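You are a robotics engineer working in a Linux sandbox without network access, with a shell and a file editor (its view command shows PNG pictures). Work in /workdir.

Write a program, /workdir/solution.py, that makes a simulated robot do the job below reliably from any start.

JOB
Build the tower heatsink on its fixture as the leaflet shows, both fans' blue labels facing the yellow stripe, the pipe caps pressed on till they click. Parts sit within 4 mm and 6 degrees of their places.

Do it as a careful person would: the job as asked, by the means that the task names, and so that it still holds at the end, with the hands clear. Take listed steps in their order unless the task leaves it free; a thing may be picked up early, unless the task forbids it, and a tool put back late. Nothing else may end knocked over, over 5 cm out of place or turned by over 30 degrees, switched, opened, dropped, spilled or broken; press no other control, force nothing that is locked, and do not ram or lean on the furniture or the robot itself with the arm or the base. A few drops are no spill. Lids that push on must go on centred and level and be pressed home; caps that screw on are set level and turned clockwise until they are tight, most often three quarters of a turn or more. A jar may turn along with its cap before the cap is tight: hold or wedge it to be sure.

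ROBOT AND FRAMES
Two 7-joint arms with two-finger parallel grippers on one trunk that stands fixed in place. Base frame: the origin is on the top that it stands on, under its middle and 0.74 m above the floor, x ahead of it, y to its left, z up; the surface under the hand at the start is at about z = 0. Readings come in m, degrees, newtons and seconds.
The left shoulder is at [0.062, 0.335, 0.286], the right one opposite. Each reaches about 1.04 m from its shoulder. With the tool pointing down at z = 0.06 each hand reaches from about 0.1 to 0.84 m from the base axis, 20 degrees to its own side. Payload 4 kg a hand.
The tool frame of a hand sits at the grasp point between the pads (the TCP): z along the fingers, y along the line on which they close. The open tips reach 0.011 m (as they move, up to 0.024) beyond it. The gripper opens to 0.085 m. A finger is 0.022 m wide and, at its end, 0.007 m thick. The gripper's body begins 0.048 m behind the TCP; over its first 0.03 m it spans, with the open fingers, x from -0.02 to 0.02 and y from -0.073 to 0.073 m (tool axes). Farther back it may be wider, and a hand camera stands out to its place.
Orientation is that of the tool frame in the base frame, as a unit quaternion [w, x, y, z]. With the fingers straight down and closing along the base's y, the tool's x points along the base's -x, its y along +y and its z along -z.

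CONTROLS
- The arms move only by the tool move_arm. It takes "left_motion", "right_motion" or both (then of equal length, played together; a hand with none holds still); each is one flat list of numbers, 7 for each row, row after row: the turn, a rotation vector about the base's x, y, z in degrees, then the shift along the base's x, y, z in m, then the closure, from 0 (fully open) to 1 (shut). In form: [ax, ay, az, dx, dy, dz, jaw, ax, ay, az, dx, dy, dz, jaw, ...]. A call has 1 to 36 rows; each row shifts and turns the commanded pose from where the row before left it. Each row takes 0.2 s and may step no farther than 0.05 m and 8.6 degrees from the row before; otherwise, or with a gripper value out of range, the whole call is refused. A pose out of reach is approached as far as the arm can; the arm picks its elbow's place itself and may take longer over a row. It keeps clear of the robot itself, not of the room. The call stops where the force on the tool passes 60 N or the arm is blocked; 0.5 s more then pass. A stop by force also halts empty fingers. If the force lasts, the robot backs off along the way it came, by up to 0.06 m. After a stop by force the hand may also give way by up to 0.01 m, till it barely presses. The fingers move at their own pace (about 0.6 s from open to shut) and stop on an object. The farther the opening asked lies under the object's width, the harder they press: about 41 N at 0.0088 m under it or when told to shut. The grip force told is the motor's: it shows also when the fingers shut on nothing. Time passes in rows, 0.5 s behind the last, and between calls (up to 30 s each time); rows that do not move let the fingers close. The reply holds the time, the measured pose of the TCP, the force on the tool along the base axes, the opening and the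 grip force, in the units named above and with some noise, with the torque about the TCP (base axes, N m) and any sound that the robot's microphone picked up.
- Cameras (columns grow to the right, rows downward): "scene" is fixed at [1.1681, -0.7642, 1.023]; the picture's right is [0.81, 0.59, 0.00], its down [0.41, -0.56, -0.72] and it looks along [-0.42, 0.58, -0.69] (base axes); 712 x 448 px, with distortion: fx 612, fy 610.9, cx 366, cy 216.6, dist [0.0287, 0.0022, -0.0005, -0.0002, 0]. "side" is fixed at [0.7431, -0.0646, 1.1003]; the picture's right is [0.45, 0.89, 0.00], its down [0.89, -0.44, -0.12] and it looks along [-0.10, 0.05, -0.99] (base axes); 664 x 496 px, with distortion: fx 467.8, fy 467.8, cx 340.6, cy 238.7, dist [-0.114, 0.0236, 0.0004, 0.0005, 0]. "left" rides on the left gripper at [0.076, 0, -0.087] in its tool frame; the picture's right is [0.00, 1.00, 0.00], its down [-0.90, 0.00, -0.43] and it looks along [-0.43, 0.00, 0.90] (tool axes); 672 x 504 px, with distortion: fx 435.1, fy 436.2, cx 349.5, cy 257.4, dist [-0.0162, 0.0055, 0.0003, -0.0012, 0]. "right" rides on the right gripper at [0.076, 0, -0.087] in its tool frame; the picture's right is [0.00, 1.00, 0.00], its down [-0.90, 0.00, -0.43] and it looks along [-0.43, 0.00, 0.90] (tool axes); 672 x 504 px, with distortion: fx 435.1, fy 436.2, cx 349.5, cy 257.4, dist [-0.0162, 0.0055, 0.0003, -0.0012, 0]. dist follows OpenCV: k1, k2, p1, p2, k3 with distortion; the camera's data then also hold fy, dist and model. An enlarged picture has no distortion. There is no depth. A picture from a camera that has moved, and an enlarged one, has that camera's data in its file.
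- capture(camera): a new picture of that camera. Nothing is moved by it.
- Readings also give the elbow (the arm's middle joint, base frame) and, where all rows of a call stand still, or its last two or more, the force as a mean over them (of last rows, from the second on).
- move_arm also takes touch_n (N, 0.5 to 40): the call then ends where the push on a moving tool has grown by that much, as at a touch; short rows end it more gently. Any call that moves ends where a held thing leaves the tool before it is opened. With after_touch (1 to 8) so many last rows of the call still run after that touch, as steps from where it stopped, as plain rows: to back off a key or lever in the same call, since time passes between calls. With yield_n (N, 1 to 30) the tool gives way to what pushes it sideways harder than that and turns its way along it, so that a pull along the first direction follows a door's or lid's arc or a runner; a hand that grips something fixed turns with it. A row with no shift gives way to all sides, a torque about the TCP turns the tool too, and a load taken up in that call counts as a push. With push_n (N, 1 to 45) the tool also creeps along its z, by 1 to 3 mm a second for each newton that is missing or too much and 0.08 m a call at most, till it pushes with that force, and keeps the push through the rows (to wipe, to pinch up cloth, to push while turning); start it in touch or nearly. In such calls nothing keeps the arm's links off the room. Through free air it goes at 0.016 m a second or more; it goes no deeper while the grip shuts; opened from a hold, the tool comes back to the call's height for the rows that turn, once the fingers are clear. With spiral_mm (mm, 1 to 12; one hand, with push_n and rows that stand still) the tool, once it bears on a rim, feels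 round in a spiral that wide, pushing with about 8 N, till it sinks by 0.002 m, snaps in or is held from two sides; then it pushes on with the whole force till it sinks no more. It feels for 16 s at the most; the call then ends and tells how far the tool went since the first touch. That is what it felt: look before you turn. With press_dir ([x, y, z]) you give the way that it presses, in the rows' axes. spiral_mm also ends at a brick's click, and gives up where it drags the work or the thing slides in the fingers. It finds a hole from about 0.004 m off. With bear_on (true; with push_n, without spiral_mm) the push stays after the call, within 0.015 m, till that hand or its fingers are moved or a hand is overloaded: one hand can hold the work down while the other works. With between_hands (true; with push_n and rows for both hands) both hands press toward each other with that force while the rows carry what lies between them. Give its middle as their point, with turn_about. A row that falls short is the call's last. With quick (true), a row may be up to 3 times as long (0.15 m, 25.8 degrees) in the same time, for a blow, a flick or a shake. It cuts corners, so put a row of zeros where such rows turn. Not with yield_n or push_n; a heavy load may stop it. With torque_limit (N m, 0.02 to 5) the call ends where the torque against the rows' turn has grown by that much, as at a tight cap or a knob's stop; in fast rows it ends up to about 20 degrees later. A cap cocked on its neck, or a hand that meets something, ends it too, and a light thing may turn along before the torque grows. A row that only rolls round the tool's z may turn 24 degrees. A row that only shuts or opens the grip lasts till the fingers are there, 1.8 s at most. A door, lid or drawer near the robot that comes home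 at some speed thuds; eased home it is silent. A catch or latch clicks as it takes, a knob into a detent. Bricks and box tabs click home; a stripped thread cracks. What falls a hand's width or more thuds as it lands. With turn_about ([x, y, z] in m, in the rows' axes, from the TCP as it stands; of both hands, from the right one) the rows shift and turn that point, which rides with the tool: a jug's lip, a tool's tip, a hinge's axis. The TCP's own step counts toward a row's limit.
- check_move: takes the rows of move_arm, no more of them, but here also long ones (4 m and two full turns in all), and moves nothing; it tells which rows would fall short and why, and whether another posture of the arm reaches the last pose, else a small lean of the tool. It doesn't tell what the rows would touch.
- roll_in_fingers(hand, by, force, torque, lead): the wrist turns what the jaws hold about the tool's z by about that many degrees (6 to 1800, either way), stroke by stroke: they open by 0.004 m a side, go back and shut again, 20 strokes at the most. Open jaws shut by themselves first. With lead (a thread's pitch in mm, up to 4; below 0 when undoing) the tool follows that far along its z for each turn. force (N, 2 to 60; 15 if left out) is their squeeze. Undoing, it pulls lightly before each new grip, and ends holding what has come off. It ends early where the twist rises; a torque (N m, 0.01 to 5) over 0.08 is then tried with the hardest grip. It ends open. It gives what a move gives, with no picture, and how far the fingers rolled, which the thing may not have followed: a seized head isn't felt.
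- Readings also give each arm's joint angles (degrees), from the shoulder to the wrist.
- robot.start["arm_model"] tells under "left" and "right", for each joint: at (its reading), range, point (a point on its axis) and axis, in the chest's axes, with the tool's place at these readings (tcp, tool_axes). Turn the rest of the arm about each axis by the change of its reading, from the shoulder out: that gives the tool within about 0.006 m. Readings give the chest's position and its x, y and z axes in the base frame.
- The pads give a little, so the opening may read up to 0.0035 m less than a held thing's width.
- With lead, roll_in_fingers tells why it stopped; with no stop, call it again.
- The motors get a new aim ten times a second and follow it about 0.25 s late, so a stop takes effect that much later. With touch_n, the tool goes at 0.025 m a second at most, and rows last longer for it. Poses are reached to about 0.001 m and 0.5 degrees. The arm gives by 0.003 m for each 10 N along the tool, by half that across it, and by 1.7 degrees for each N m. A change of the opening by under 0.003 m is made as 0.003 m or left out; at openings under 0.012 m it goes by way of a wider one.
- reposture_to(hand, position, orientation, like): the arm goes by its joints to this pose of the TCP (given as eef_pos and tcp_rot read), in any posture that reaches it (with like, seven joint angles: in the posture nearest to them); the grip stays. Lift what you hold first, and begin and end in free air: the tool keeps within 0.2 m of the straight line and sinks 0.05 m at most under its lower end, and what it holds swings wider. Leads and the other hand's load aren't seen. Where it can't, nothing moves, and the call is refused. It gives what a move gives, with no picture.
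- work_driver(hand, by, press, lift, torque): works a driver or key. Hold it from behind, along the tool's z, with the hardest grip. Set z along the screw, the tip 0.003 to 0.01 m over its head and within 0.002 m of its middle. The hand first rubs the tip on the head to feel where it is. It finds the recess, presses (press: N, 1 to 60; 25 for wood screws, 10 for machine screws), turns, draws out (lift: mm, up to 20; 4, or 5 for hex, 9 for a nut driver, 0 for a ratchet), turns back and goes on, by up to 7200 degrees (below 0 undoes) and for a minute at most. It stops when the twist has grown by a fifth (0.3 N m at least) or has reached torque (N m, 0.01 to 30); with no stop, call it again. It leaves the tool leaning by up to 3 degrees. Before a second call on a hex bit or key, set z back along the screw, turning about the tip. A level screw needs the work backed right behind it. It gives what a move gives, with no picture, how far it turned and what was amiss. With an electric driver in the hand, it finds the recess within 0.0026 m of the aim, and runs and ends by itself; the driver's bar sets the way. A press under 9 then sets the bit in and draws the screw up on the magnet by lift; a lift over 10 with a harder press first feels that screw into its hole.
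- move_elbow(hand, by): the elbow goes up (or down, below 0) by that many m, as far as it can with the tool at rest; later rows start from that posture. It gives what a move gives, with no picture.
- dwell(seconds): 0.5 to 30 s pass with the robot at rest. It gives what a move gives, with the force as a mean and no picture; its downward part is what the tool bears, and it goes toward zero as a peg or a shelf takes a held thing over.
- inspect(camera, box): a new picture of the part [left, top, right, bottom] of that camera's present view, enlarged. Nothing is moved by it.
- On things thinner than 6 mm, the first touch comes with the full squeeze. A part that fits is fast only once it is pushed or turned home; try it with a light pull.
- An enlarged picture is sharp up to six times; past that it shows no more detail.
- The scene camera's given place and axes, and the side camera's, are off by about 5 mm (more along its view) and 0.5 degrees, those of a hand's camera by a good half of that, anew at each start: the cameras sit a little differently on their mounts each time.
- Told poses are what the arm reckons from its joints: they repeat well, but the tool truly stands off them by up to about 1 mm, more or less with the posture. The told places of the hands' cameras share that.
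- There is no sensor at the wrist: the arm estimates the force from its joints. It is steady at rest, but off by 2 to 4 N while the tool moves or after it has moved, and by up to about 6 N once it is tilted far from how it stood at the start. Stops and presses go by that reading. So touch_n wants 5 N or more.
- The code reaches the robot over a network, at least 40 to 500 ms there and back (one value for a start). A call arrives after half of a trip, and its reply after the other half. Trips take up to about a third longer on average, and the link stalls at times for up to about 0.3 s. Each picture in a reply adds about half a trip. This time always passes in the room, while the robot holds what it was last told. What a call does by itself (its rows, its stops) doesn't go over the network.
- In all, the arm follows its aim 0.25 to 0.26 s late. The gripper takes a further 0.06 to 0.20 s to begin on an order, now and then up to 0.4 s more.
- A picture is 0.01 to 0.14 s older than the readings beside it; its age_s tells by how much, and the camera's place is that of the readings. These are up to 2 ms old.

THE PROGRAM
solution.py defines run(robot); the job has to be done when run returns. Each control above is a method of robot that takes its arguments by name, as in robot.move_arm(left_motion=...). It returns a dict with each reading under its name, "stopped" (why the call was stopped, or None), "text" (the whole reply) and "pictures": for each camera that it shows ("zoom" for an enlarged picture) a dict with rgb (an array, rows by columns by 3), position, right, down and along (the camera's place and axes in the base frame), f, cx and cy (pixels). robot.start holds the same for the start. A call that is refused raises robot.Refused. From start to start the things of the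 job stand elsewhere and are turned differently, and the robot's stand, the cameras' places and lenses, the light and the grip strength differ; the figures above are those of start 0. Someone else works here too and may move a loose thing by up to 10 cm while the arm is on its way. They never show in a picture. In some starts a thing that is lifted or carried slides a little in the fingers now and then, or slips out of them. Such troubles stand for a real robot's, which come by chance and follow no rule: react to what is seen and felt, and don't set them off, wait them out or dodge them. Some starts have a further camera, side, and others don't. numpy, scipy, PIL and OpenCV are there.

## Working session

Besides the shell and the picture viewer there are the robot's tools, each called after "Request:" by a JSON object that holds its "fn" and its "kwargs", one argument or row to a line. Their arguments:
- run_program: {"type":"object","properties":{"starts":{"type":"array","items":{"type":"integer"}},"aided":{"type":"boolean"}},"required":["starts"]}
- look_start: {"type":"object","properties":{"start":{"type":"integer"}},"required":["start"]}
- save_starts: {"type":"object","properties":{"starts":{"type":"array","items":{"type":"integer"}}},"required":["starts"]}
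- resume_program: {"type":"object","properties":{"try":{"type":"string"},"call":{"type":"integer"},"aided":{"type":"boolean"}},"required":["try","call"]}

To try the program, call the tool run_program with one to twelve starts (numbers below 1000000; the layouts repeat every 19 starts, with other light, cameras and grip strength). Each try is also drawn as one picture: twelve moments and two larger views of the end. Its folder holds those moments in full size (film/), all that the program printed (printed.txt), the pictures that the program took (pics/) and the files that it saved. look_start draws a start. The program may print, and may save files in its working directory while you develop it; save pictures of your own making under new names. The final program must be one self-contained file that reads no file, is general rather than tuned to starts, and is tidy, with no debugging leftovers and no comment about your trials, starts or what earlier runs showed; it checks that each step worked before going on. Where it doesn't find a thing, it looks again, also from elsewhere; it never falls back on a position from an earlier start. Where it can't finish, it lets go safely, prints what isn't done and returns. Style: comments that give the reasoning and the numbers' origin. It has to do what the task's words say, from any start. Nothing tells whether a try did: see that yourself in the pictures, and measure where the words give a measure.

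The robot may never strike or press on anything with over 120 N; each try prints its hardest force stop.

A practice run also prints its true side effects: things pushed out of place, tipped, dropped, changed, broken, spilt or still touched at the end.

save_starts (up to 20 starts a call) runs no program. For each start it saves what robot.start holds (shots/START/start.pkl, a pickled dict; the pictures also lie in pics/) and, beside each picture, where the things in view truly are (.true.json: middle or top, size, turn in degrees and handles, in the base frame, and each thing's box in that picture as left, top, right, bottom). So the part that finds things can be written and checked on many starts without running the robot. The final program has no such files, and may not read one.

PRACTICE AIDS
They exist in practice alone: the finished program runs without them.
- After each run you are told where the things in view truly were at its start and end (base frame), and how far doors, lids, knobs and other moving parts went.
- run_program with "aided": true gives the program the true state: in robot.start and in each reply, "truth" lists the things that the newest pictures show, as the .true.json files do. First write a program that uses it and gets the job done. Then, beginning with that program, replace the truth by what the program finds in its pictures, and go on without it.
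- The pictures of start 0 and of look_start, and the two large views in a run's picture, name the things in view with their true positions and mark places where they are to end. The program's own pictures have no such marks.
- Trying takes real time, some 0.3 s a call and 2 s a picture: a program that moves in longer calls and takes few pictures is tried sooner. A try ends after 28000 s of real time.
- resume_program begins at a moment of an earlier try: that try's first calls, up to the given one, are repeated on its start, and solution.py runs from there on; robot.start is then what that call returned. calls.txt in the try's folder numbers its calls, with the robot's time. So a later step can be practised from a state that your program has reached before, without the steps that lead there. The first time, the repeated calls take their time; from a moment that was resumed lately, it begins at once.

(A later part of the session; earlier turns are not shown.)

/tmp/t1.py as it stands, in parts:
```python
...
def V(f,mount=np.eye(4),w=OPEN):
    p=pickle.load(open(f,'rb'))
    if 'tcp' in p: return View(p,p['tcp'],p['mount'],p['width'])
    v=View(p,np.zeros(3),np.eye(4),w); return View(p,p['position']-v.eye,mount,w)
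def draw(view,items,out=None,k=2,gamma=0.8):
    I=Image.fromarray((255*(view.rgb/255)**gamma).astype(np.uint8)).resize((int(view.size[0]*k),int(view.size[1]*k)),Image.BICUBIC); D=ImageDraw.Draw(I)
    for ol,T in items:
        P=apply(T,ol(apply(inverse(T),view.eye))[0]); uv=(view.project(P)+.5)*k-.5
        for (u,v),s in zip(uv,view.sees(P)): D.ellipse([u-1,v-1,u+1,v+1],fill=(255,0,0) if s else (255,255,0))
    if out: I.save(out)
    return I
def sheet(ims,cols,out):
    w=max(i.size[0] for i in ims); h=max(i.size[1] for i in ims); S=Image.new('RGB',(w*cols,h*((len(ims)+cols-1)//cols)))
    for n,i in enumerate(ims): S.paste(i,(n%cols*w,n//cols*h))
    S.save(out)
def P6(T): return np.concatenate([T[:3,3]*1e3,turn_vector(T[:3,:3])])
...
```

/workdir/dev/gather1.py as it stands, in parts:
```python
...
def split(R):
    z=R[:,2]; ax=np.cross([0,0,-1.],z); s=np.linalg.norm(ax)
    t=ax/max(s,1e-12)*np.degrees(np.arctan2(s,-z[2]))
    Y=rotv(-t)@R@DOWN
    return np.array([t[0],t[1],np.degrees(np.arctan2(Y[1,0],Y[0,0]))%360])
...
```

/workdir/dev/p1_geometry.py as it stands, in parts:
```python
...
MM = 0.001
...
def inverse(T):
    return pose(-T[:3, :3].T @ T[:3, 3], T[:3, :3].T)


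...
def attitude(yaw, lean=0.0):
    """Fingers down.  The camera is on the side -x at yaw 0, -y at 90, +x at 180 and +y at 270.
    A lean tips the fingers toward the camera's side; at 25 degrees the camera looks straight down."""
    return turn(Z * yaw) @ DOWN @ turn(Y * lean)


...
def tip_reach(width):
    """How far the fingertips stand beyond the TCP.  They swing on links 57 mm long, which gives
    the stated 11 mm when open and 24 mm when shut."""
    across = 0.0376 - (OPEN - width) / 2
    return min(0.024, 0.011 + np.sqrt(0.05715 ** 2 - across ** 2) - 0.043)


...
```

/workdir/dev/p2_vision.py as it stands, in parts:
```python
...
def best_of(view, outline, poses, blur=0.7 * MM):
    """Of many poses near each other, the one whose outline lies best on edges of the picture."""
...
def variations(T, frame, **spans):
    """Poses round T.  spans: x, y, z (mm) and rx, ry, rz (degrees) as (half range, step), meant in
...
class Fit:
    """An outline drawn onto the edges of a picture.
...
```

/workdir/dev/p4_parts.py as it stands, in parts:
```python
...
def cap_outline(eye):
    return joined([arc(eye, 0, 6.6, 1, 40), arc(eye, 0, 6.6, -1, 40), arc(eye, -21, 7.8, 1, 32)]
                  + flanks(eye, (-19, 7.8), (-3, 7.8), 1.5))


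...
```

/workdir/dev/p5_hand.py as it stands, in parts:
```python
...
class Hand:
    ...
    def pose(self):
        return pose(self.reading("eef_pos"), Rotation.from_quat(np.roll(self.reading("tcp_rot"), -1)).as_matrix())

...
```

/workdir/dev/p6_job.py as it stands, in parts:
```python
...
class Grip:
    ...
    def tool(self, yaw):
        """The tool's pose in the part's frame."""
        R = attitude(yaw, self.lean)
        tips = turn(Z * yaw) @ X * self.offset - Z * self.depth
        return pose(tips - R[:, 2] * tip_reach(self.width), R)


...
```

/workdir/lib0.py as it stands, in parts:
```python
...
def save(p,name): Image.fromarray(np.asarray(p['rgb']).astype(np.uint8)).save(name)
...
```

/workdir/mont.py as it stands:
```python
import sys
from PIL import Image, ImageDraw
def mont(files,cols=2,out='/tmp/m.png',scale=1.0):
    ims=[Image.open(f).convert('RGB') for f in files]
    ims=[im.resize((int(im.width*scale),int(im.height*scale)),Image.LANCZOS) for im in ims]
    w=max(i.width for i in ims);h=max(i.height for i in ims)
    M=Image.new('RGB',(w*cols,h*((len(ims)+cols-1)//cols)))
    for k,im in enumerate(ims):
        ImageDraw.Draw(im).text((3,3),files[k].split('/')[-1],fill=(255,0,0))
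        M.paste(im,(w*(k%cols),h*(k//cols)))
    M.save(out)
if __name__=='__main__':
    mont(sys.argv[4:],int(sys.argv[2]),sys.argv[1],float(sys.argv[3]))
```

```bash
cd /workdir/runs; echo == 13; grep -v '^      mv' 014_start13/log.txt | cut -c1-200; echo == 6; grep -v '^      mv' 014_start6/log.txt | cut -c1-200
```

```text
== 13
cal left 6 [ 0.4  1.9 -0.7  0.   0.1  0.2] [500.2 -49.8  17.8   0.    0.    0. ] 0.09
cal right 6 [ 3.8 -1.9 -0.3  0.2 -0.1  0.2] [500.1 -50.3  18.    0.    0.   -0.1] 0.09
---- base block [0, 0, 0] 89.9
survey base block [ 585.4 -244.5   30.     0.     0.    -0.1] q 0.77/0.67/1.00
survey base block [ 510.9 -247.1   30.     0.     0.    -0.2] q 0.67/0.00/1.00
close base block [ 585.2 -245.2   30.     0.     0.    -0.2] q 0.99/1.00/1.00 free z 30.2 #15
close base block [ 593.1 -237.7   30.     0.     0.    -0. ] q 0.56/0.00/1.00 free z 30.1 #16
held base block [ 0.2  0.4  1.4 -0.  -2.3 -0. ] q 0.61/0.07/0.88 #17
entry True 5.5 [ 0.1  0.5 -2.5]
seat True 5.5 [ 0.1  0.5 -2.5] [-0.2 -0.4  5.5  0.4 -0.   0.4]
held base block [ 0.2  0.  -0.5  0.  -0.6 -0.1] q 0.61/0.00/0.88 #18
entry True 5.6 [-0.4 -0.2 -1.5]
seat True 5.6 [-0.4 -0.2 -1.5] [ 0.3  0.3  5.6  0.2 -0.   0. ]
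held base block [ 0.1  0.  -0.2 -0.   0.1 -0. ] q 0.60/0.27/0.88 #19
entry True 6.1 [ 0.  -0.3 -1.8]
seat True 6.1 [ 0.  -0.3 -1.8] [-0.1  0.1  6.1 -0.1  0.  -0.1]
held base block [ 0.1 -0.  -0.1  0.   0.2  0. ] q 0.65/0.20/0.88 #20
entry True 6.2 [ 0.4 -0.5 -2.9]
seat True 6.2 [ 0.4 -0.5 -2.9] [-0.1 -0.4  6.2 -0.  -0.  -0.1]
TROUBLE the base block would not go down to its seat [ 499.6  -52.4   66.7 -126.3 -126.    -2.1]
== 6
cal left 6 [ 3.  -2.1 -3.4 -0.   0.3 -0.1] [499.8   0.2  18.5   0.    0.   -0.1] 0.092
cal right 6 [-1.2 -3.6  5.1  0.1  0.4  0.2] [500.1   0.9  18.2   0.    0.   -0.1] 0.456
---- base block [0, 0, 0] 79.0
survey base block [ 586.8 -194.9   30.     0.     0.     0.3] q 0.98/0.93/1.00
close base block [ 584.9 -194.5   30.     0.     0.    -0.1] q 1.00/1.00/1.00 free z 30.4 #15
close base block [ 584.5 -195.2   30.     0.     0.    -0.2] q 1.00/1.00/1.00 free z 30.5 #16
held base block [ 0.3 -0.7 -0.5 -0.   0.3 -0.1] q 0.99/0.95/0.88 #17
entry False 1.2 [ 0.6  0.  -1.4]
seat True 0.6 [-0.9  0.2 -1.2] [ 0.  -0.3  0.6  0.2  0.1  0.1]
seated base block [ 0.3  1.2  0.8  0.2 -0.   0.1] q 1.00/1.00/1.00 #18
---- heat pipe [0, -33, 0] 119.8
survey heat pipe [ 521. -329.  158.    0.    0.    0.] q 1.00/1.00/1.00
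survey heat pipe [ 521.  -369.4  158.     0.     0.     0. ] q 0.95/1.00/1.00
survey heat pipe [ 520.8 -409.4  158.     0.     0.     0. ] q 0.94/0.88/1.00
survey heat pipe [556.9 -51.4 158.    0.    0.    0. ] q 0.34/0.44/0.47
close heat pipe [ 520.4 -328.8  158.     0.     0.     0. ] q 0.91/0.88/1.00 free z 158.1 #20
close heat pipe [ 520.  -329.3  158.     0.     0.     0. ] q 0.91/1.00/1.00 free z 158.1 #21
held heat pipe [ 0.  -0.7 -0.4 -0.1  0.3 -0. ] q 0.92/0.95/0.78 #22
entry False 8.2 [ 0.7 -0.7  1.2]
down False 3.4 [-0.8 -0.4  1.6]
seat True 0.1 [-2.1 -1.3  0.9] [0.4 0.1 0.1 0.  0.1 0.1]
seated heat pipe [-0.1 -0.5 -0.   0.   0.  -0. ] q 0.96/1.00/1.00 #23
---- heat pipe [0, -11, 0] 162.6
close heat pipe [ 520.6 -369.   158.     0.     0.     0. ] q 0.93/0.89/1.00 free z 158.1 #24
close heat pipe [ 519.9 -369.5  158.     0.     0.     0. ] q 0.90/0.78/1.00 free z 158.1 #25
held heat pipe [ 0.1 -0.3 10.  -0.4 -1.4  0. ] q 0.68/0.25/0.82 #26
entry False 9.8 [-2.  -1.2  5.5]
down True 9.7 [-1.1 -0.6  2.2]
seat True 9.7 [-1.1 -0.6  2.2] [ 0.3  1.1  9.7 -0.2 -0.3 -0.2]
seated heat pipe [ 0.4 -5.3 -0.   0.   0.  -0. ] q 0.45/0.12/1.00 #27
---- heat pipe [0, 11, 0] 194.7
close heat pipe [ 520.6 -408.9  158.     0.     0.     0. ] q 0.96/1.00/1.00 free z 158.1 #28
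close heat pipe [ 520.  -409.5  158.     0.     0.     0. ] q 0.89/0.81/1.00 free z 158.0 #29
held heat pipe [ 0.  -0.9 -0.4 -0.1  0.  -0. ] q 0.98/1.00/0.78 #30
entry False 7.8 [-0.9  1.5  0.9]
down False 2.4 [-0.3 -0.8  1.3]
seat True 0.2 [ 0.  -0.5  0.9] [ 0.1  0.1  0.2 -0.   0.  -0. ]
seated heat pipe [-0.2 -0.7 -0.   0.   0.  -0. ] q 0.87/0.78/1.00 #31
---- heat pipe [0, 33, 0] 231.5
close heat pipe [557.6 -50.3 158.    0.    0.    0. ] q 0.37/0.12/1.00 free z 158.4 #32
survey heat pipe [556.1 -41.6 158.    0.    0.    0. ] q 0.32/0.36/0.41
survey heat pipe [556.  -62.1 158.    0.    0.    0. ] q 0.23/0.11/1.00
close heat pipe [560.1 -42.1 158.    0.    0.    0. ] q 0.15/0.00/1.00 free z 158.0 #34
close heat pipe [558.3 -55.2 158.    0.    0.    0. ] q 0.21/0.18/1.00 free z 158.4 #35
survey heat pipe [ 520.5 -289.5  158.     0.     0.     0. ] q 0.95/1.00/1.00
close heat pipe [ 520.4 -288.6  158.     0.     0.     0. ] q 0.91/0.89/1.00 free z 158.1 #37
close heat pipe [ 519.9 -288.7  158.     0.     0.     0. ] q 0.82/0.78/1.00 free z 158.1 #38
held heat pipe [ 0.  -0.9 -0.7 -0.1 -0.  -0. ] q 0.96/1.00/0.78 #39
entry False 7.5 [0.8 0.9 1.3]
down False 2.6 [-0.5  0.1  0.8]
seat True 0.9 [-0.3  1.   1.6] [ 0.1 -0.2  0.9 -0.  -0.1 -0. ]
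seated heat pipe [-0.3 -0.7 -0.   0.   0.  -0. ] q 0.96/1.00/1.00 #40
---- spring bracket [0, 0, 0] 291.6
survey spring bracket [ 511.5 -194.3   17.     0.     0.    -0.1] q 0.90/0.75/1.00
close spring bracket [ 512.2 -194.6   17.     0.     0.    -0.2] q 0.70/0.25/1.00 free z 19.1 #42
close spring bracket [ 511.3 -195.1   17.     0.     0.    -0.2] q 0.63/0.38/1.00 free z 18.6 #43
held spring bracket [ 0.6 -0.6 -1.  -0.4  0.2  0.9] q 0.91/0.81/0.92 #44
entry True 133.0 [-2.1 -1.9  3.3]
seat True 133.0 [-2.1 -1.9  3.3] [  0.3   0.4 133.    0.2  -0.2   0.2]
held spring bracket [ 0.1 -0.1 -0.2 -0.1 -0.2  0.1] q 0.94/0.88/0.92 #45
entry True 133.4 [-3.5 -2.6  2.8]
seat True 133.4 [-3.5 -2.6  2.8] [ -0.1  -0.6 133.4   0.2   0.    0. ]
held spring bracket [ 0.1 -0.  -0.1 -0.  -0.1 -0. ] q 0.94/0.92/0.92 #46
entry True 133.0 [-2.5 -1.5  1.8]
seat True 133.0 [-2.5 -1.5  1.8] [  0.5   0.9 133.   -0.2  -0.4   0.1]
held spring bracket [ 0.   0.  -0.  -0.  -0.  -0.1] q 0.93/0.83/0.92 #47
entry True 133.3 [-2.8 -2.7  4. ]
seat True 133.3 [-2.8 -2.7  4. ] [ -0.1  -0.4 133.3   0.1   0.4  -0.1]
TROUBLE the spring bracket would not go down to its seat [ 501.   -56.9  198.2 -104.2 -105.8  -36. ]
```

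```bash
cd /workdir; python3 mont.py /tmp/m.png 3 0.7 runs/014_start13/o015* runs/014_start13/o016* runs/014_start13/o017* runs/014_start6/o025* runs/014_start6/o026* runs/014_start6/o027*; grep -v '^      mv' runs/014_start2/log.txt | tail -40 | cut -c1-200
```

```text
close fin pack [359.1 140.4  20.    0.    0.    0.2] q 1.00/1.00/1.00 free z 20.6 #54
close fin pack [359.2 140.8  20.    0.    0.    0.2] q 0.88/1.00/1.00 free z 20.7 #55
TROUBLE the fin pack slipped out of the fingers [ 357.1  185.3  198.   116.1 -115.2   22.3]
survey fin pack [433.7 140.1  20.    0.    0.   -0.1] q 0.94/0.76/1.00
survey fin pack [507.8 140.1  20.    0.    0.   -0. ] q 0.91/1.00/1.00
survey fin pack [582.2 140.3  20.    0.    0.    0.3] q 0.90/0.93/1.00
survey fin pack [286.9 173.6  20.    0.    0.    0.3] q 0.71/0.00/1.00
close fin pack [433.2 140.4  20.    0.    0.    0.2] q 1.00/1.00/1.00 free z 20.6 #58
close fin pack [433.1 140.7  20.    0.    0.    0.2] q 0.86/0.88/1.00 free z 20.8 #59
held fin pack [ 0.1 -0.2 -0.6 -0.   0.1 -0.2] q 1.00/1.00/0.91 #60
entry False 73.7 [-0.5  0.4 -1.4]
down False 4.3 [ 0.6  0.5 -2.2]
seat True 1.3 [0.6 0.4 0.1] [ 0.5 -0.   1.3 -0.1  0.1  0.3]
seated fin pack [ 1.  -0.5  0.1 -0.   0.2 -0. ] q 0.73/0.67/1.00 #61
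---- fin pack [0, 0, 28] 586.2
close fin pack [507.3 140.6  20.    0.    0.    0.2] q 1.00/1.00/1.00 free z 20.6 #62
close fin pack [507.3 140.8  20.    0.    0.    0.2] q 1.00/1.00/1.00 free z 20.5 #63
held fin pack [-0.1 -0.3 -0.1 -0.1  0.1  0.1] q 0.99/1.00/0.91 #64
entry False 60.4 [-0.3 -0.2 -0.7]
down False 1.7 [ 0.4  0.4 -1.5]
seat True 1.5 [-1.2  1.8  0.6] [ 0.1  0.1  1.5 -0.1  0.  -0.1]
seated fin pack [ 1.1 -0.4  0.3 -0.   0.2  0. ] q 0.79/0.62/1.00 #65
---- fin pack [0, 0, 42] 625.7
close fin pack [580.9 140.4  20.    0.    0.    0.2] q 1.00/1.00/1.00 free z 19.9 #66
close fin pack [581.  141.   20.    0.    0.    0.2] q 0.91/1.00/1.00 free z 20.6 #67
held fin pack [ 0.5 -0.3 -0.1 -0.1 -0.   0.2] q 0.99/0.96/0.91 #68
entry False 45.2 [ 0.8  0.8 -1.3]
down False 3.3 [ 1.8 -0.3  0. ]
seat True 1.7 [-0.7 -0.6  0.4] [ 0.8 -0.6  1.7  0.1 -0.2  0. ]
seated fin pack [ 1.5 -0.9  0.  -0.   0.2 -0. ] q 0.77/0.62/1.00 #69
---- fin pack [0, 0, 56] 664.8
close fin pack [286.1 174.2  20.    0.    0.   -0.1] q 0.76/0.24/1.00 free z 19.8 #70
close fin pack [283.  175.4  20.    0.    0.    0.7] q 0.24/0.00/1.00 free z 14.9 #71
survey fin pack [286.9 174.2  20.    0.    0.    0. ] q 0.97/1.00/0.98
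survey fin pack [287.  130.3  20.    0.    0.    0. ] q 0.76/0.46/0.60
close fin pack [282.7 174.1  20.    0.    0.    0.1] q 0.39/0.12/1.00 free z 15.0 #73
close fin pack [282.9 129.6  20.    0.    0.    0.2] q 0.31/0.00/1.00 free z 16.7 #74
survey fin pack [285.9 175.2  20.    0.    0.    0.1] q 0.86/0.75/0.70
close fin pack [282.5 174.2  20.    0.    0.    0.2] q 0.38/0.00/1.00 free z 14.9 #78
TROUBLE no loose fin pack was found [ 472.8 -409.9  337.9  175.8   -0.4   38.7]
```

View /tmp/m.png

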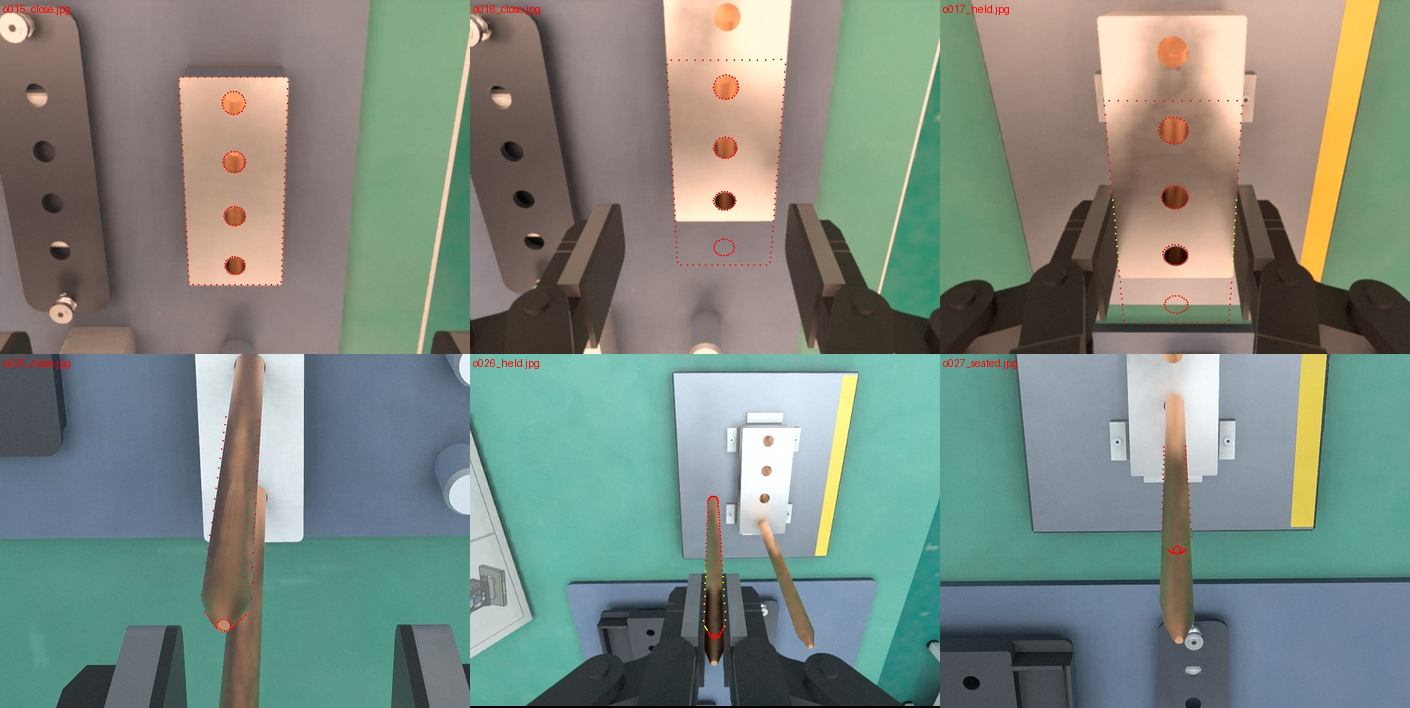

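```bash
cd /workdir; grep -n -B8 -A6 'TROUBLE the fin pack slipped' runs/014_start2/log.txt | cut -c1-330; for s in 0 1 2 4 5 6 7 9 10 11 13 16; do echo "== $s: $(grep -c 'TROUBLE' runs/014_start$s/log.txt) $(grep 'TROUBLE\|touched at\|missed' runs/014_start$s/log.txt | cut -c1-80 | tr '\n' ';')"; grep '^held' runs/014_start$s/log.txt | python3 -c "
import sys,re
for l in sys.stdin:
    v=[float(x) for x in re.search(r'\[(.*?)\]',l).group(1).split()]
    if max(abs(v[0]),abs(v[2]))>2 or abs(v[4])>3.2 or float(re.search(r'q ([\d.]+)',l).group(1))<0.75: print('   ',l.strip())
"; done
```

```text
234-close fin pack [359.1 140.4  20.    0.    0.    0.2] q 1.00/1.00/1.00 free z 20.6 #54
235-      mv l 519.2 [358.4 185.3  55.8] d [-0.5  0.5 -0.1] F [-0.5 -0.7 -0.6] w 54.0 q [ -6  32 -16 134 -47  18 128]  
236-close fin pack [359.2 140.8  20.    0.    0.    0.2] q 0.88/1.00/1.00 free z 20.7 #55
237-      mv l 521.2 [358.5 185.2  56. ] d [-0.5 -0.1  0.1] F [-0.5 -0.6 -0.7] w 54.0 q [ -6  32 -16 134 -47  18 128]  
238-      mv l 523.7 [358.1 185.4  33.6] d [-0.9  0.1  0.2] F [-0.2 -1.  -0.8] w 54.0 q [ -9  37 -20 134 -52  12 134] {'touch_n': 9} 
239-      mv l 525.5 [358.4 185.5  33.8] d [-0.6  0.2  0.4] F [-0.4  0.1 -0.1] w 43.9 q [ -9  37 -20 134 -52  12 134]  
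240-      mv l 527.3 [358.  185.   63.9] d [-1.  -0.3  0.5] F [-0.6 -0.4 -1.9] w 43.9 q [ -5  30 -14 133 -47  20 128]  
241-      mv l 529.1 [357.1 185.3 198. ] d [-143.2  191.   -11.8] F [-1.  -0.2 -1.5] w 0.0 q [  2   9  -4 124 -29  48 103]  ['stopped in row 5 (left hand): the held thing left the tool; the commanded pose is now the measured one']
242:TROUBLE the fin pack slipped out of the fingers [ 357.1  185.3  198.   116.1 -115.2   22.3]
243-      mv l 531.3 [357.  185.3 197.9] d [-0.1  0.  -0.1] F [-0.9 -0.2 -1.5] w 53.6 q [  2   9  -4 124 -29  48 103]  
244-      mv l 532.9 [357.  185.5 257.4] d [ 0.   0.2 -0.5] F [-0.4 -0.4 -0.5] w 53.6 q [  2   4  -4 117 -25  59  96]  
245-      mv l 534.8 [357.  185.5 257.2] d [ 0.   0.2 -0.7] F [-0.3 -0.4 -0.4] w 85.1 q [  2   4  -4 117 -25  59  96]  
246-      mv l 541.9 [472.4 240.  337.7] d [-0.   0.3 -0.9] F [-2.  -0.3 -0.2] w 85.1 q [  9  -1  -8 107   9  50 -21]  
247-survey fin pack [433.7 140.1  20.    0.    0.   -0.1] q 0.94/0.76/1.00
248-survey fin pack [507.8 140.1  20.    0.    0.   -0. ] q 0.91/1.00/1.00
== 0: 1 TROUBLE no loose pipe cap was found [ 522.1  360.1  338.7 -175.3   -0.4  -39.2];
== 1: 1 TROUBLE no loose pipe cap was found [ 471.2  309.2  338.1 -175.6   -0.   -38.9];
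== 2: 2 TROUBLE the fin pack slipped out of the fingers [ 357.1  185.3  198.   116.1 -11;TROUBLE no loose fin pack was found [ 472.8 -409.9  337.9  175.8   -0.4   38.7];
    held heat pipe [-0.  -0.6  1.8  0.4 -0.6 -0. ] q 0.59/0.12/0.76 #37
    held fan cradle [-0.1 -0.4  1.2  0.  -3.4 -0.1] q 0.81/0.10/0.88 #47
== 4: 1 TROUBLE no loose pipe cap was found [ 522.3  360.2  338.9 -175.6    0.4  -38.5];
== 5: 2 TROUBLE the top cover slipped out of the fingers [ 410.4 -399.6  163.8  127.3  1;TROUBLE no loose pipe cap was found [472.2 308.2 338.8 175.7  -0.4  38.7];
== 6: 1 TROUBLE the spring bracket would not go down to its seat [ 501.   -56.9  198.2 -;
    held heat pipe [ 0.1 -0.3 10.  -0.4 -1.4  0. ] q 0.68/0.25/0.82 #26
== 7: 1 TROUBLE no loose pipe cap was found [521.7 361.6 338.8 175.6   0.2  38.9];
== 9: 1 TROUBLE no loose pipe cap was found [472.1 359.9 339.  175.8  -0.2  38.7];
    held fan [-0.4 -0.6  2.1 -0.1  0.2  0.2] q 0.88/0.78/0.92 #70
    held fan [-0.4 -0.4  1.3  0.1  0.9 -0.1] q 0.73/0.50/0.84 #74
== 10: 1 TROUBLE no loose pipe cap was found [ 471.4  360.5  338.6 -175.6    0.7  -38.6];
== 11: 2 TROUBLE the fan cradle slipped out of the fingers [ 394.4 -224.3   79.3 -107.2 -;TROUBLE no loose pipe cap was found [472.3 361.6 338.6 175.6  -0.4  38.9];
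== 13: 1 TROUBLE the base block would not go down to its seat [ 499.6  -52.4   66.7 -126.;
    held base block [ 0.2  0.4  1.4 -0.  -2.3 -0. ] q 0.61/0.07/0.88 #17
    held base block [ 0.2  0.  -0.5  0.  -0.6 -0.1] q 0.61/0.00/0.88 #18
    held base block [ 0.1  0.  -0.2 -0.   0.1 -0. ] q 0.60/0.27/0.88 #19
    held base block [ 0.1 -0.  -0.1  0.   0.2  0. ] q 0.65/0.20/0.88 #20
== 16: 3 TROUBLE the fin pack slipped out of the fingers [ 384.8  344.2   62.7  115.9 -11;TROUBLE the fan slipped out of the fingers [570.6 302.4 109.5 180.    1.3   0.5];TROUBLE no loose pipe cap was found [ 471.6  310.1  338.8 -175.6    0.2  -39. ];
    held fan [-0.1  0.1  4.5 -0.   0.1  0.2] q 0.92/1.00/0.84 #82
```

```bash
cd /workdir; for s in 5 11 16; do echo == $s; grep -B5 -A12 'TROUBLE the .* slipped' runs/014_start$s/log.txt | cut -c1-250 | sed 's/q \[[^]]*\]//' ; done; cat runs/014_start2/printed.txt; ls runs/014_start2 | head -30; ls runs/014_start2/film
```

```text
== 5
      mv r 791.6 [ 410.3 -399.7   63.3] d [0.4 0.1 0.7] F [ 0.9 -0.8 -1. ] w 51.9   
      mv r 793.9 [ 410.2 -399.8   42.1] d [0.3 0.  0.5] F [ 2.1 -0.1 -1.1] w 51.9  {'touch_n': 9} 
      mv r 795.8 [ 410.4 -399.8   42.2] d [0.5 0.  0.6] F [ 1.7 -0.5 -1.5] w 36.0   
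      mv r 797.9 [ 409.9 -399.9   71.7] d [-0.  -0.1  0.1] F [ 0.7 -0.7 -1.8] w 36.0   
      mv r 799.4 [ 410.4 -399.6  163.8] d [ -89.4 -349.6  -54.8] F [ 0.3  1.  -1.9] w 0.0   ['stopped in row 4 (right hand): the held thing left the tool; the commanded pose is now the measured one']
TROUBLE the top cover slipped out of the fingers [ 410.4 -399.6  163.8  127.3  126.9    0.4]
      mv r 801.7 [ 410.7 -399.6  163.8] d [0.3 0.  0. ] F [-0.4 -0.8 -0.5] w 51.9   
      mv r 803.4 [ 410.8 -399.8  223.7] d [ 0.1 -0.2 -0.1] F [-1.6 -0.1 -1.6] w 51.9   
      mv r 805.3 [ 410.7 -399.8  223.7] d [ 0.  -0.2 -0.1] F [-1.7 -0.2 -1.7] w 84.7   
      mv r 812.2 [ 472.1 -340.1  338.8] d [ 0.2 -0.1  0.2] F [-0.8  0.1 -0.1] w 84.7   
survey top cover [ 420.9 -403.2   24.     0.     0.     2.5] q 1.00/1.00/1.00
      mv r 821.0 [ 420.8 -403.5  137.6] d [-0.1 -0.3 -0. ] F [0.7 0.7 2. ] w 84.7   
close top cover [ 420.5 -403.5   24.     0.     0.     2.4] q 1.00/1.00/1.00 free z 24.5 #81
      mv r 823.6 [ 420.4 -403.9   62.5] d [-0.1 -0.4 -0.1] F [ 0.3  1.8 -0.7] w 51.9   
close top cover [ 420.9 -403.8   24.     0.     0.     2.4] q 1.00/1.00/1.00 free z 24.5 #82
      mv r 826.1 [ 421.  -404.4   62.4] d [ 0.1 -0.6 -0.2] F [ 0.1  1.4 -0.8] w 51.9   
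      mv r 828.4 [ 420.8 -403.6   41.4] d [-0.1  0.2 -0.2] F [-0.3 -0.2  0.4] w 51.9  {'touch_n': 9} 
      mv r 830.5 [ 420.8 -403.9   41.7] d [-0.1 -0.1  0.1] F [ 0.3 -0.3 -0.9] w 36.0   
== 11
      mv r 358.5 [ 393.7 -224.    66.3] d [-1.   0.1 -0.2] F [ 2.1 -1.4 -1.8] w 54.0   
      mv r 359.6 [ 394.9 -224.1   66.2] d [ 0.2 -0.  -0.3] F [ 1.9 -1.7 -2.8] w 54.0   
      mv r 361.5 [ 394.7 -223.9   49.1] d [-0.   0.2  0.1] F [ 1.7 -0.3 -1.3] w 54.0  {'touch_n': 9} 
      mv r 363.6 [ 394.5 -224.    49. ] d [-0.2  0.1  0. ] F [ 2.1 -0.3 -1.3] w 44.0   
      mv r 365.7 [ 394.4 -224.3   79.3] d [-0.3 -0.2  0.3] F [ 3.2  0.2 -3. ] w 0.0   ['stopped in row 5 (right hand): the held thing left the tool; the commanded pose is now the measured one']
TROUBLE the fan cradle slipped out of the fingers [ 394.4 -224.3   79.3 -107.2 -107.8  -33.8]
      mv r 367.8 [ 394.3 -224.3   79.2] d [-0.1  0.  -0.1] F [ 3.3  0.2 -3. ] w 54.0   
      mv r 369.3 [ 394.7 -223.7  139.4] d [0.4 0.6 0.2] F [ 2.9 -1.1 -2.4] w 54.0   
      mv r 370.9 [ 394.7 -223.7  139.3] d [0.4 0.6 0.1] F [ 2.9 -1.  -2.5] w 84.8   
      mv r 378.7 [ 471.  -289.7  338.9] d [-0.4  0.1  0.3] F [ 3.4 -1.3 -1.9] w 84.8   
survey fan cradle [ 396.4 -199.9   33.     0.     0.    -0.7] q 0.97/0.96/0.92
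      mv r 387.4 [ 395.3 -234.3  140.9] d [-0.7 -0.4 -0.6] F [ 1.9  0.9 -1.1] w 84.8   
close fan cradle [ 396.5 -199.3   33.     0.     0.    -0.7] q 0.97/0.96/1.00 free z 33.3 #46
      mv r 389.6 [ 396.1 -233.4   66.3] d [ 0.  -0.1 -0.2] F [ 3.2 -0.3 -1.6] w 54.0   
close fan cradle [ 396.7 -199.4   33.     0.     0.    -0.7] q 0.80/0.00/0.95 free z 33.4 #47
      mv r 391.3 [ 396.1 -233.4   66.3] d [-0.1 -0.  -0.2] F [ 3.2 -0.4 -1.5] w 54.0   
      mv r 393.1 [ 396.2 -233.4   48.8] d [-0.  -0.  -0.2] F [ 1.2 -0.5 -1.2] w 54.0  {'touch_n': 9} 
      mv r 394.8 [ 396.4 -233.5   49. ] d [ 0.2 -0.1  0. ] F [ 1.4 -0.6 -0.4] w 44.0   
== 16
close fin pack [385.  300.2  20.    0.    0.    0.1] q 1.00/1.00/1.00 free z 20.0 #48
      mv l 476.3 [384.9 344.   56.3] d [ 0.  -0.6  0.4] F [ 0.2 -0.3  2.2] w 54.3   
      mv l 478.8 [385.  344.3  33. ] d [ 0.1 -0.3 -0.4] F [ 1.3 -0.2  2.8] w 54.3  {'touch_n': 9} 
      mv l 480.8 [385.4 344.2  33.8] d [ 0.5 -0.4  0.4] F [1.2 0.  3.8] w 44.1   
      mv l 482.6 [384.8 344.2  62.7] d [-0.1 -0.4 -0.7] F [ 0.4  0.7 -1.1] w 0.0   ['stopped in row 5 (left hand): the held thing left the tool; the commanded pose is now the measured one']
TROUBLE the fin pack slipped out of the fingers [ 384.8  344.2   62.7  115.9 -115.1   22.4]
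      mv l 484.7 [384.9 344.3  62.6] d [ 0.1  0.1 -0.1] F [ 0.4  0.5 -1.2] w 54.0   
      mv l 486.5 [385.  343.8 122.8] d [ 0.1 -0.5  0.2] F [-0.4  0.  -0.5] w 54.0   
      mv l 488.8 [384.6 344.  122.4] d [-0.3 -0.3 -0.2] F [0.6 0.2 0. ] w 84.7   
      mv l 496.8 [471.9 239.8 338. ] d [-0.3  0.1 -0.6] F [-1.   0.9 -2.9] w 84.7   
survey fin pack [385.1 301.9  20.    0.    0.    0.4] q 0.99/1.00/1.00
survey fin pack [507.6 140.   20.    0.    0.    0.2] q 0.99/1.00/1.00
survey fin pack [359.5 139.9  20.    0.    0.    0.2] q 0.97/0.97/0.92
survey fin pack [581.3 140.2  20.    0.    0.    0.1] q 0.94/0.85/1.00
survey fin pack [433.4 140.   20.    0.    0.    0.1] q 0.93/0.88/0.99
      mv l 506.2 [385.  346.6 130.1] d [ 0.1  0.3 -0.8] F [-0.1 -0.1  2.7] w 84.7   
close fin pack [385.1 302.4  20.    0.    0.    0.3] q 1.00/1.00/1.00 free z 19.9 #51
      mv l 508.9 [384.1 346.3  55.5] d [-0.8 -0.5 -0.4] F [1.5 0.2 1.8] w 54.0   
--
close fan [569.6 300.2  86.    0.    0.    0.6] q 0.69/0.27/1.00 free z 85.0 #77
      mv l 787.3 [569.3 300.1 114. ] d [-0.3 -0.1 -0.1] F [1.3 0.7 0.2] w 85.1   
      mv l 791.0 [569.8 300.6  73.5] d [ 0.2  0.4 -0.6] F [1.5 1.  0. ] w 85.1  {'touch_n': 9} 
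      mv l 793.0 [570.1 300.7  73.9] d [ 0.5  0.5 -0.2] F [1.6 1.2 0.1] w 80.2   
      mv l 795.5 [570.6 302.4 109.5] d [1.  2.2 5.4] F [-0.3  0.9  3.5] w 0.0   ['stopped in row 5 (left hand): the held thing left the tool; the commanded pose is now the measured one']
TROUBLE the fan slipped out of the fingers [570.6 302.4 109.5 180.    1.3   0.5]
      mv l 798.3 [570.8 302.3 109.2] d [ 0.2 -0.1 -0.3] F [-0.1  0.8  0.1] w 85.1   
      mv l 800.1 [570.2 302.3 167.6] d [-0.6  0.  -1.6] F [ 1.   0.3 -2.1] w 85.1   
      mv l 801.7 [570.2 302.3 167.3] d [-0.6  0.  -1.9] F [ 1.   0.3 -2.2] w 85.1   
      mv l 805.6 [472.4 239.9 336.6] d [ 0.2  0.2 -2. ] F [ 1.3  1.6 -3. ] w 85.1   
survey fan [569.3 298.8  86.    0.    0.    0.2] q 0.67/0.25/1.00
      mv l 810.7 [569.3 299.3 186.8] d [ 0.   0.5 -2.3] F [ 0.4  0.7 -0.3] w 85.1   
close fan [569.2 299.   86.    0.    0.    0.9] q 0.79/0.33/1.00 free z 84.9 #80
      mv l 813.5 [569.2 298.9 114.6] d [ 0.  -0.1  0.5] F [0.9 1.1 0.2] w 85.1   
close fan [568.9 298.8  86.    0.    0.    0.9] q 0.72/0.19/1.00 free z 85.2 #81
      mv l 816.0 [569.3 299.  114.7] d [0.4 0.2 0.6] F [1.  1.1 0.3] w 85.1   
      mv l 819.7 [568.6 299.3  74. ] d [-0.3  0.5 -0.1] F [1.  1.8 1.1] w 85.1  {'touch_n': 9} 
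      mv l 821.9 [569.3 298.9  74.6] d [0.4 0.1 0.5] F [2.3 1.5 2.8] w 80.6   
Not finished: no loose fin pack was found
calls.txt
film
film.png
log.txt
o015_close.jpg
o016_close.jpg
o018_close.jpg
o019_close.jpg
o020_held.jpg
o021_seated.jpg
o023_close.jpg
o024_close.jpg
o025_held.jpg
o026_seated.jpg
o027_close.jpg
o028_close.jpg
o029_held.jpg
o030_seated.jpg
o031_close.jpg
o032_close.jpg
o033_held.jpg
o034_seated.jpg
o035_close.jpg
o036_close.jpg
o037_held.jpg
o038_seated.jpg
o040_close.jpg
o041_close.jpg
o042_held.jpg
o043_seated.jpg
00_0s.png
01_40s.png
02_69s.png
03_107s.png
04_145s.png
05_187s.png
06_236s.png
07_295s.png
08_376s.png
09_503s.png
10_622s.png
11_746s.png
```

```bash
cd /workdir; cat /tmp/t1.py; cat /tmp/t7.py; for s in 0 1 4 5 7 9 10 11 16; do ls runs/014_start$s/v*.pkl | tail -5 | head -1; done
```

```text
import pickle,sys,time,glob,os
exec(''.join(open(f).read() for f in sorted(glob.glob('/workdir/dev/p[1-4]_*.py'))))
from PIL import Image, ImageDraw
np.set_printoptions(suppress=True,precision=2,linewidth=160)
def V(f,mount=np.eye(4),w=OPEN):
    p=pickle.load(open(f,'rb'))
    if 'tcp' in p: return View(p,p['tcp'],p['mount'],p['width'])
    v=View(p,np.zeros(3),np.eye(4),w); return View(p,p['position']-v.eye,mount,w)
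def draw(view,items,out=None,k=2,gamma=0.8):
    I=Image.fromarray((255*(view.rgb/255)**gamma).astype(np.uint8)).resize((int(view.size[0]*k),int(view.size[1]*k)),Image.BICUBIC); D=ImageDraw.Draw(I)
    for ol,T in items:
        P=apply(T,ol(apply(inverse(T),view.eye))[0]); uv=(view.project(P)+.5)*k-.5
        for (u,v),s in zip(uv,view.sees(P)): D.ellipse([u-1,v-1,u+1,v+1],fill=(255,0,0) if s else (255,255,0))
    if out: I.save(out)
    return I
def sheet(ims,cols,out):
    w=max(i.size[0] for i in ims); h=max(i.size[1] for i in ims); S=Image.new('RGB',(w*cols,h*((len(ims)+cols-1)//cols)))
    for n,i in enumerate(ims): S.paste(i,(n%cols*w,n//cols*h))
    S.save(out)
def P6(T): return np.concatenate([T[:3,3]*1e3,turn_vector(T[:3,:3])])
STARTS=[16,1,3,8,12,15]
exec(open('/tmp/t1.py').read())
M=pickle.load(open('/tmp/mounts.pkl','rb'))
for kind,h in [(BASE,'right'),(PIPE,'right'),(BRACKET,'right'),(CRADLE,'right'),(COVER,'right'),(CAP,'right'),(FIN,'left'),(FAN,'left')]:
    for s in STARTS:
        d=f'/workdir/runs/009_start{s}/'; T=[t for t in pickle.load(open(d+'truth.pkl','rb')) if t['name'].endswith(kind.name)]
        C=np.array([t['centre'][:2] for t in T])
        if kind is CAP: C=C+np.array([[0,.04*k] for k in range(4)])
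        v=V(d+f'sv_{h}0.pkl',M[s,h][0]); t=time.time(); F=find_standing(kind,v); t=time.time()-t
        good=[];bad=[]
        for f in F:
            e=np.linalg.norm(C-f.pose[:2,3],axis=1).min()*1e3
            (good if e<6 else bad).append(f'{f.support:.2f}/{f.weakest:.2f}')
        print(kind.name,s,f'{t:.1f}s',len(good),'of',len(C),*good,'| bad',*bad[:4])
runs/014_start0/v081.pkl
runs/014_start1/v087.pkl
runs/014_start4/v081.pkl
runs/014_start5/v085.pkl
runs/014_start7/v085.pkl
runs/014_start9/v081.pkl
runs/014_start10/v081.pkl
runs/014_start11/v085.pkl
runs/014_start16/v089.pkl
```

```bash
cd /workdir; cat > /tmp/t8.py <<'E'
exec(open('/tmp/t1.py').read())
FS='runs/014_start0/v081.pkl runs/014_start1/v087.pkl runs/014_start4/v081.pkl runs/014_start5/v085.pkl runs/014_start7/v085.pkl runs/014_start9/v081.pkl runs/014_start10/v081.pkl runs/014_start11/v085.pkl runs/014_start16/v089.pkl'.split()
ims=[]
for f in FS:
    v=V('/workdir/'+f); ims.append(draw(v,[],k=0.75))
sheet(ims,3,'/tmp/m.png')
E
python3 /tmp/t8.py
```

```text
(no output)
```

View /tmp/m.png

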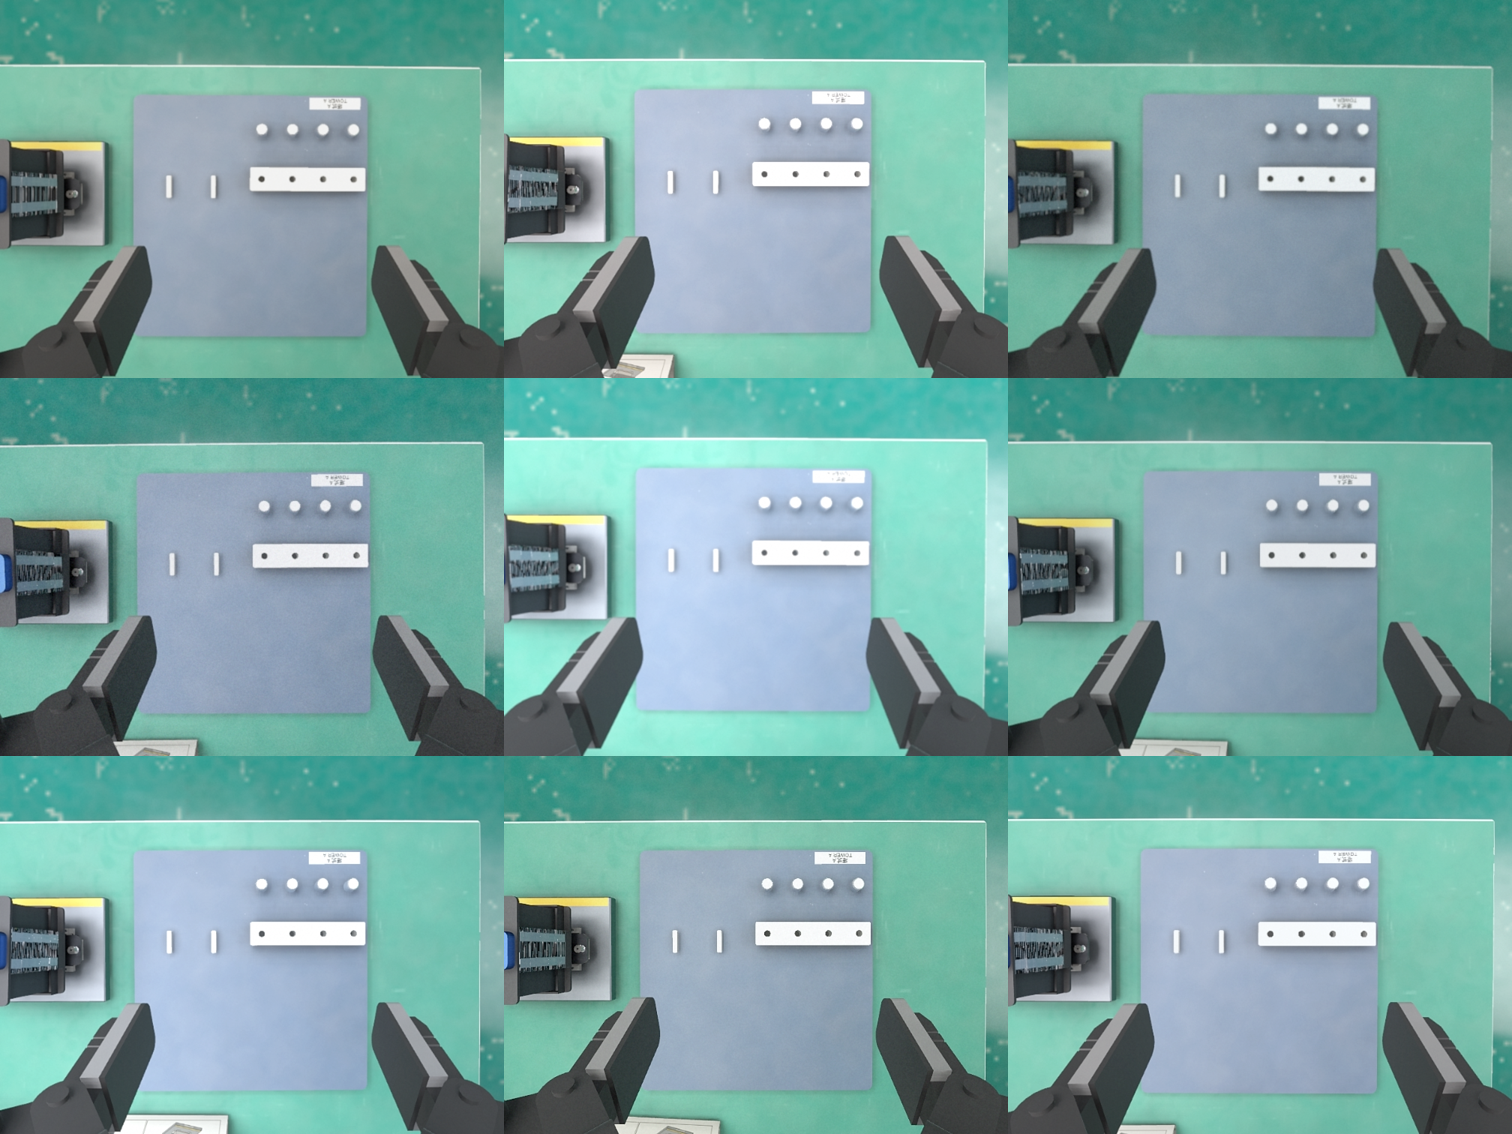

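```bash
cd /workdir; cat > /tmp/t9.py <<'E'
exec(open('/tmp/t1.py').read())
print(len(cap_outline(np.array([0,0,1.0]))[0]))
v=V('/workdir/runs/014_start6/v026.pkl')
R=attitude(90); g=pose(-Z*0.036-R[:,2]*tip_reach(0.008),R); exp=inverse(g)
pads=v.tool@pose(Z*0.012)
t=time.time()
guess=best_of(v,whole_pipe,variations(v.tool@exp,pads,x=(12,0.5),z=(14,1),ry=(8,0.25)),0.4*MM); print(time.time()-t)
f=Fit(v,whole_pipe,guess,[3,1,3,0.5,3,0],pads,reaches=(1.0,0.5))
held=inverse(v.tool)@f.pose
print(P6(inverse(pose(Z*0.012))@held@inverse(exp)@pose(Z*0.012)),f.support,f.weakest)
draw(v,[(whole_pipe,f.pose)],k=2.5).crop((500,300,1200,1260)).save('/tmp/m.png')
E
python3 /tmp/t9.py;  grep -B14 -A12 '#26' runs/014_start6/log.txt | cut -c1-250 | sed 's/q \[[^]]*\]//'
```

```text
0
1.0126800537109375
[-11.06  -0.03  11.73  -0.01   3.26  -0.  ] 0.6575727513227513 0.3333333333333333
      mv r 159.5 [501.6 -30.4 162.4] d [0.  0.  0.1] F [-2.  -1.2  0.5] w 28.5   
      mv r 160.9 [501.2 -30.5 245. ] d [-0.4 -0.1  0. ] F [-0.4  0.4  0.8] w 28.5   
      mv r 162.6 [500.9 -30.1 245. ] d [-0.7  0.3  0. ] F [ 0.1  0.  -0.1] w 85.2   
seated heat pipe [-0.1 -0.5 -0.   0.   0.  -0. ] q 0.96/1.00/1.00 #23
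---- heat pipe [0, -11, 0] 162.6
      mv r 166.7 [ 546.  -369.1  271.8] d [-0.2  0.3 -0.2] F [-0.3  1.8  0.9] w 85.2   
close heat pipe [ 520.6 -369.   158.     0.     0.     0. ] q 0.93/0.89/1.00 free z 158.1 #24
      mv r 168.5 [ 530.1 -368.3  197.4] d [-0.7  0.7  0.4] F [-1.3 -0.4  1. ] w 28.5   
close heat pipe [ 519.9 -369.5  158.     0.     0.     0. ] q 0.90/0.78/1.00 free z 158.1 #25
      mv r 169.8 [ 519.9 -369.6  197. ] d [-0.  -0.1  0. ] F [-1.1 -0.2  0.5] w 28.5   
      mv r 173.8 [ 519.8 -369.1  146. ] d [-0.1  0.4 -0. ] F [0.5 0.6 1.7] w 28.5  {'touch_n': 9} 
      mv r 175.5 [ 519.8 -369.1  146. ] d [-0.1  0.4 -0. ] F [0.4 0.7 1.7] w 8.1   
      mv r 177.0 [ 519.4 -368.4  175.9] d [-0.5  1.1 -0.1] F [1.1 0.1 1.1] w 8.1   
      mv r 183.2 [458.7  -8.2 190.2] d [ 0.2  0.5 -0. ] F [0.4 1.6 0.5] w 8.1   
held heat pipe [ 0.1 -0.3 10.  -0.4 -1.4  0. ] q 0.68/0.25/0.82 #26
      mv r 184.8 [501.2  -9.  200.5] d [0.3 0.3 0.3] F [ 0.6 -0.8  0.9] w 8.1   
      mv r 188.7 [501.1  -8.7 182. ] d [0.2 0.6 1.8] F [-2.  -1.2  5.5] w 8.1  {'touch_n': 7} 
entry False 9.8 [-2.  -1.2  5.5]
      mv r 190.0 [501.2  -8.3 181.9] d [0.3 1.  8.4] F [-1.1 -0.6  2.2] w 8.1  {'touch_n': 7} ["stopped in row 3 (right hand): the force on the tool changed by as much as was asked; the commanded pose now lies on the ro
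down True 9.7 [-1.1 -0.6  2.2]
seat True 9.7 [-1.1 -0.6  2.2] [ 0.3  1.1  9.7 -0.2 -0.3 -0.2]
      mv r 191.6 [501.1  -8.3 181.9] d [-0.1  0.   0. ] F [-1.1 -0.5  1.5] w 28.5   
      mv r 192.9 [500.7  -9.2 261.8] d [-0.4 -0.9 -0.1] F [-0.5 -0.3  0.9] w 28.5   
      mv r 194.7 [500.6  -9.3 261.8] d [-0.5 -1.  -0.1] F [-0.3 -0.1  1. ] w 85.2   
seated heat pipe [ 0.4 -5.3 -0.   0.   0.  -0. ] q 0.45/0.12/1.00 #27
---- heat pipe [0, 11, 0] 194.7
      mv r 199.2 [ 545.6 -409.9  271.5] d [-0.4 -0.5 -0.5] F [-0.5 -0.3  0. ] w 85.2   
```

```bash
cd /workdir; cat > /tmp/t9.py <<'E'
exec(open('/tmp/t1.py').read())
R=attitude(90); g=pose(-Z*0.036-R[:,2]*tip_reach(0.008),R); exp=inverse(g)
ims=[]
for n in (22,26,30):
    v=V(f'/workdir/runs/014_start6/v0{n}.pkl')
    ims.append(draw(v,[(whole_pipe,v.tool@exp)],k=3).crop((800,500,1250,1450)))
sheet(ims,3,'/tmp/m.png')
E
python3 /tmp/t9.py
```

```text
(no output)
```

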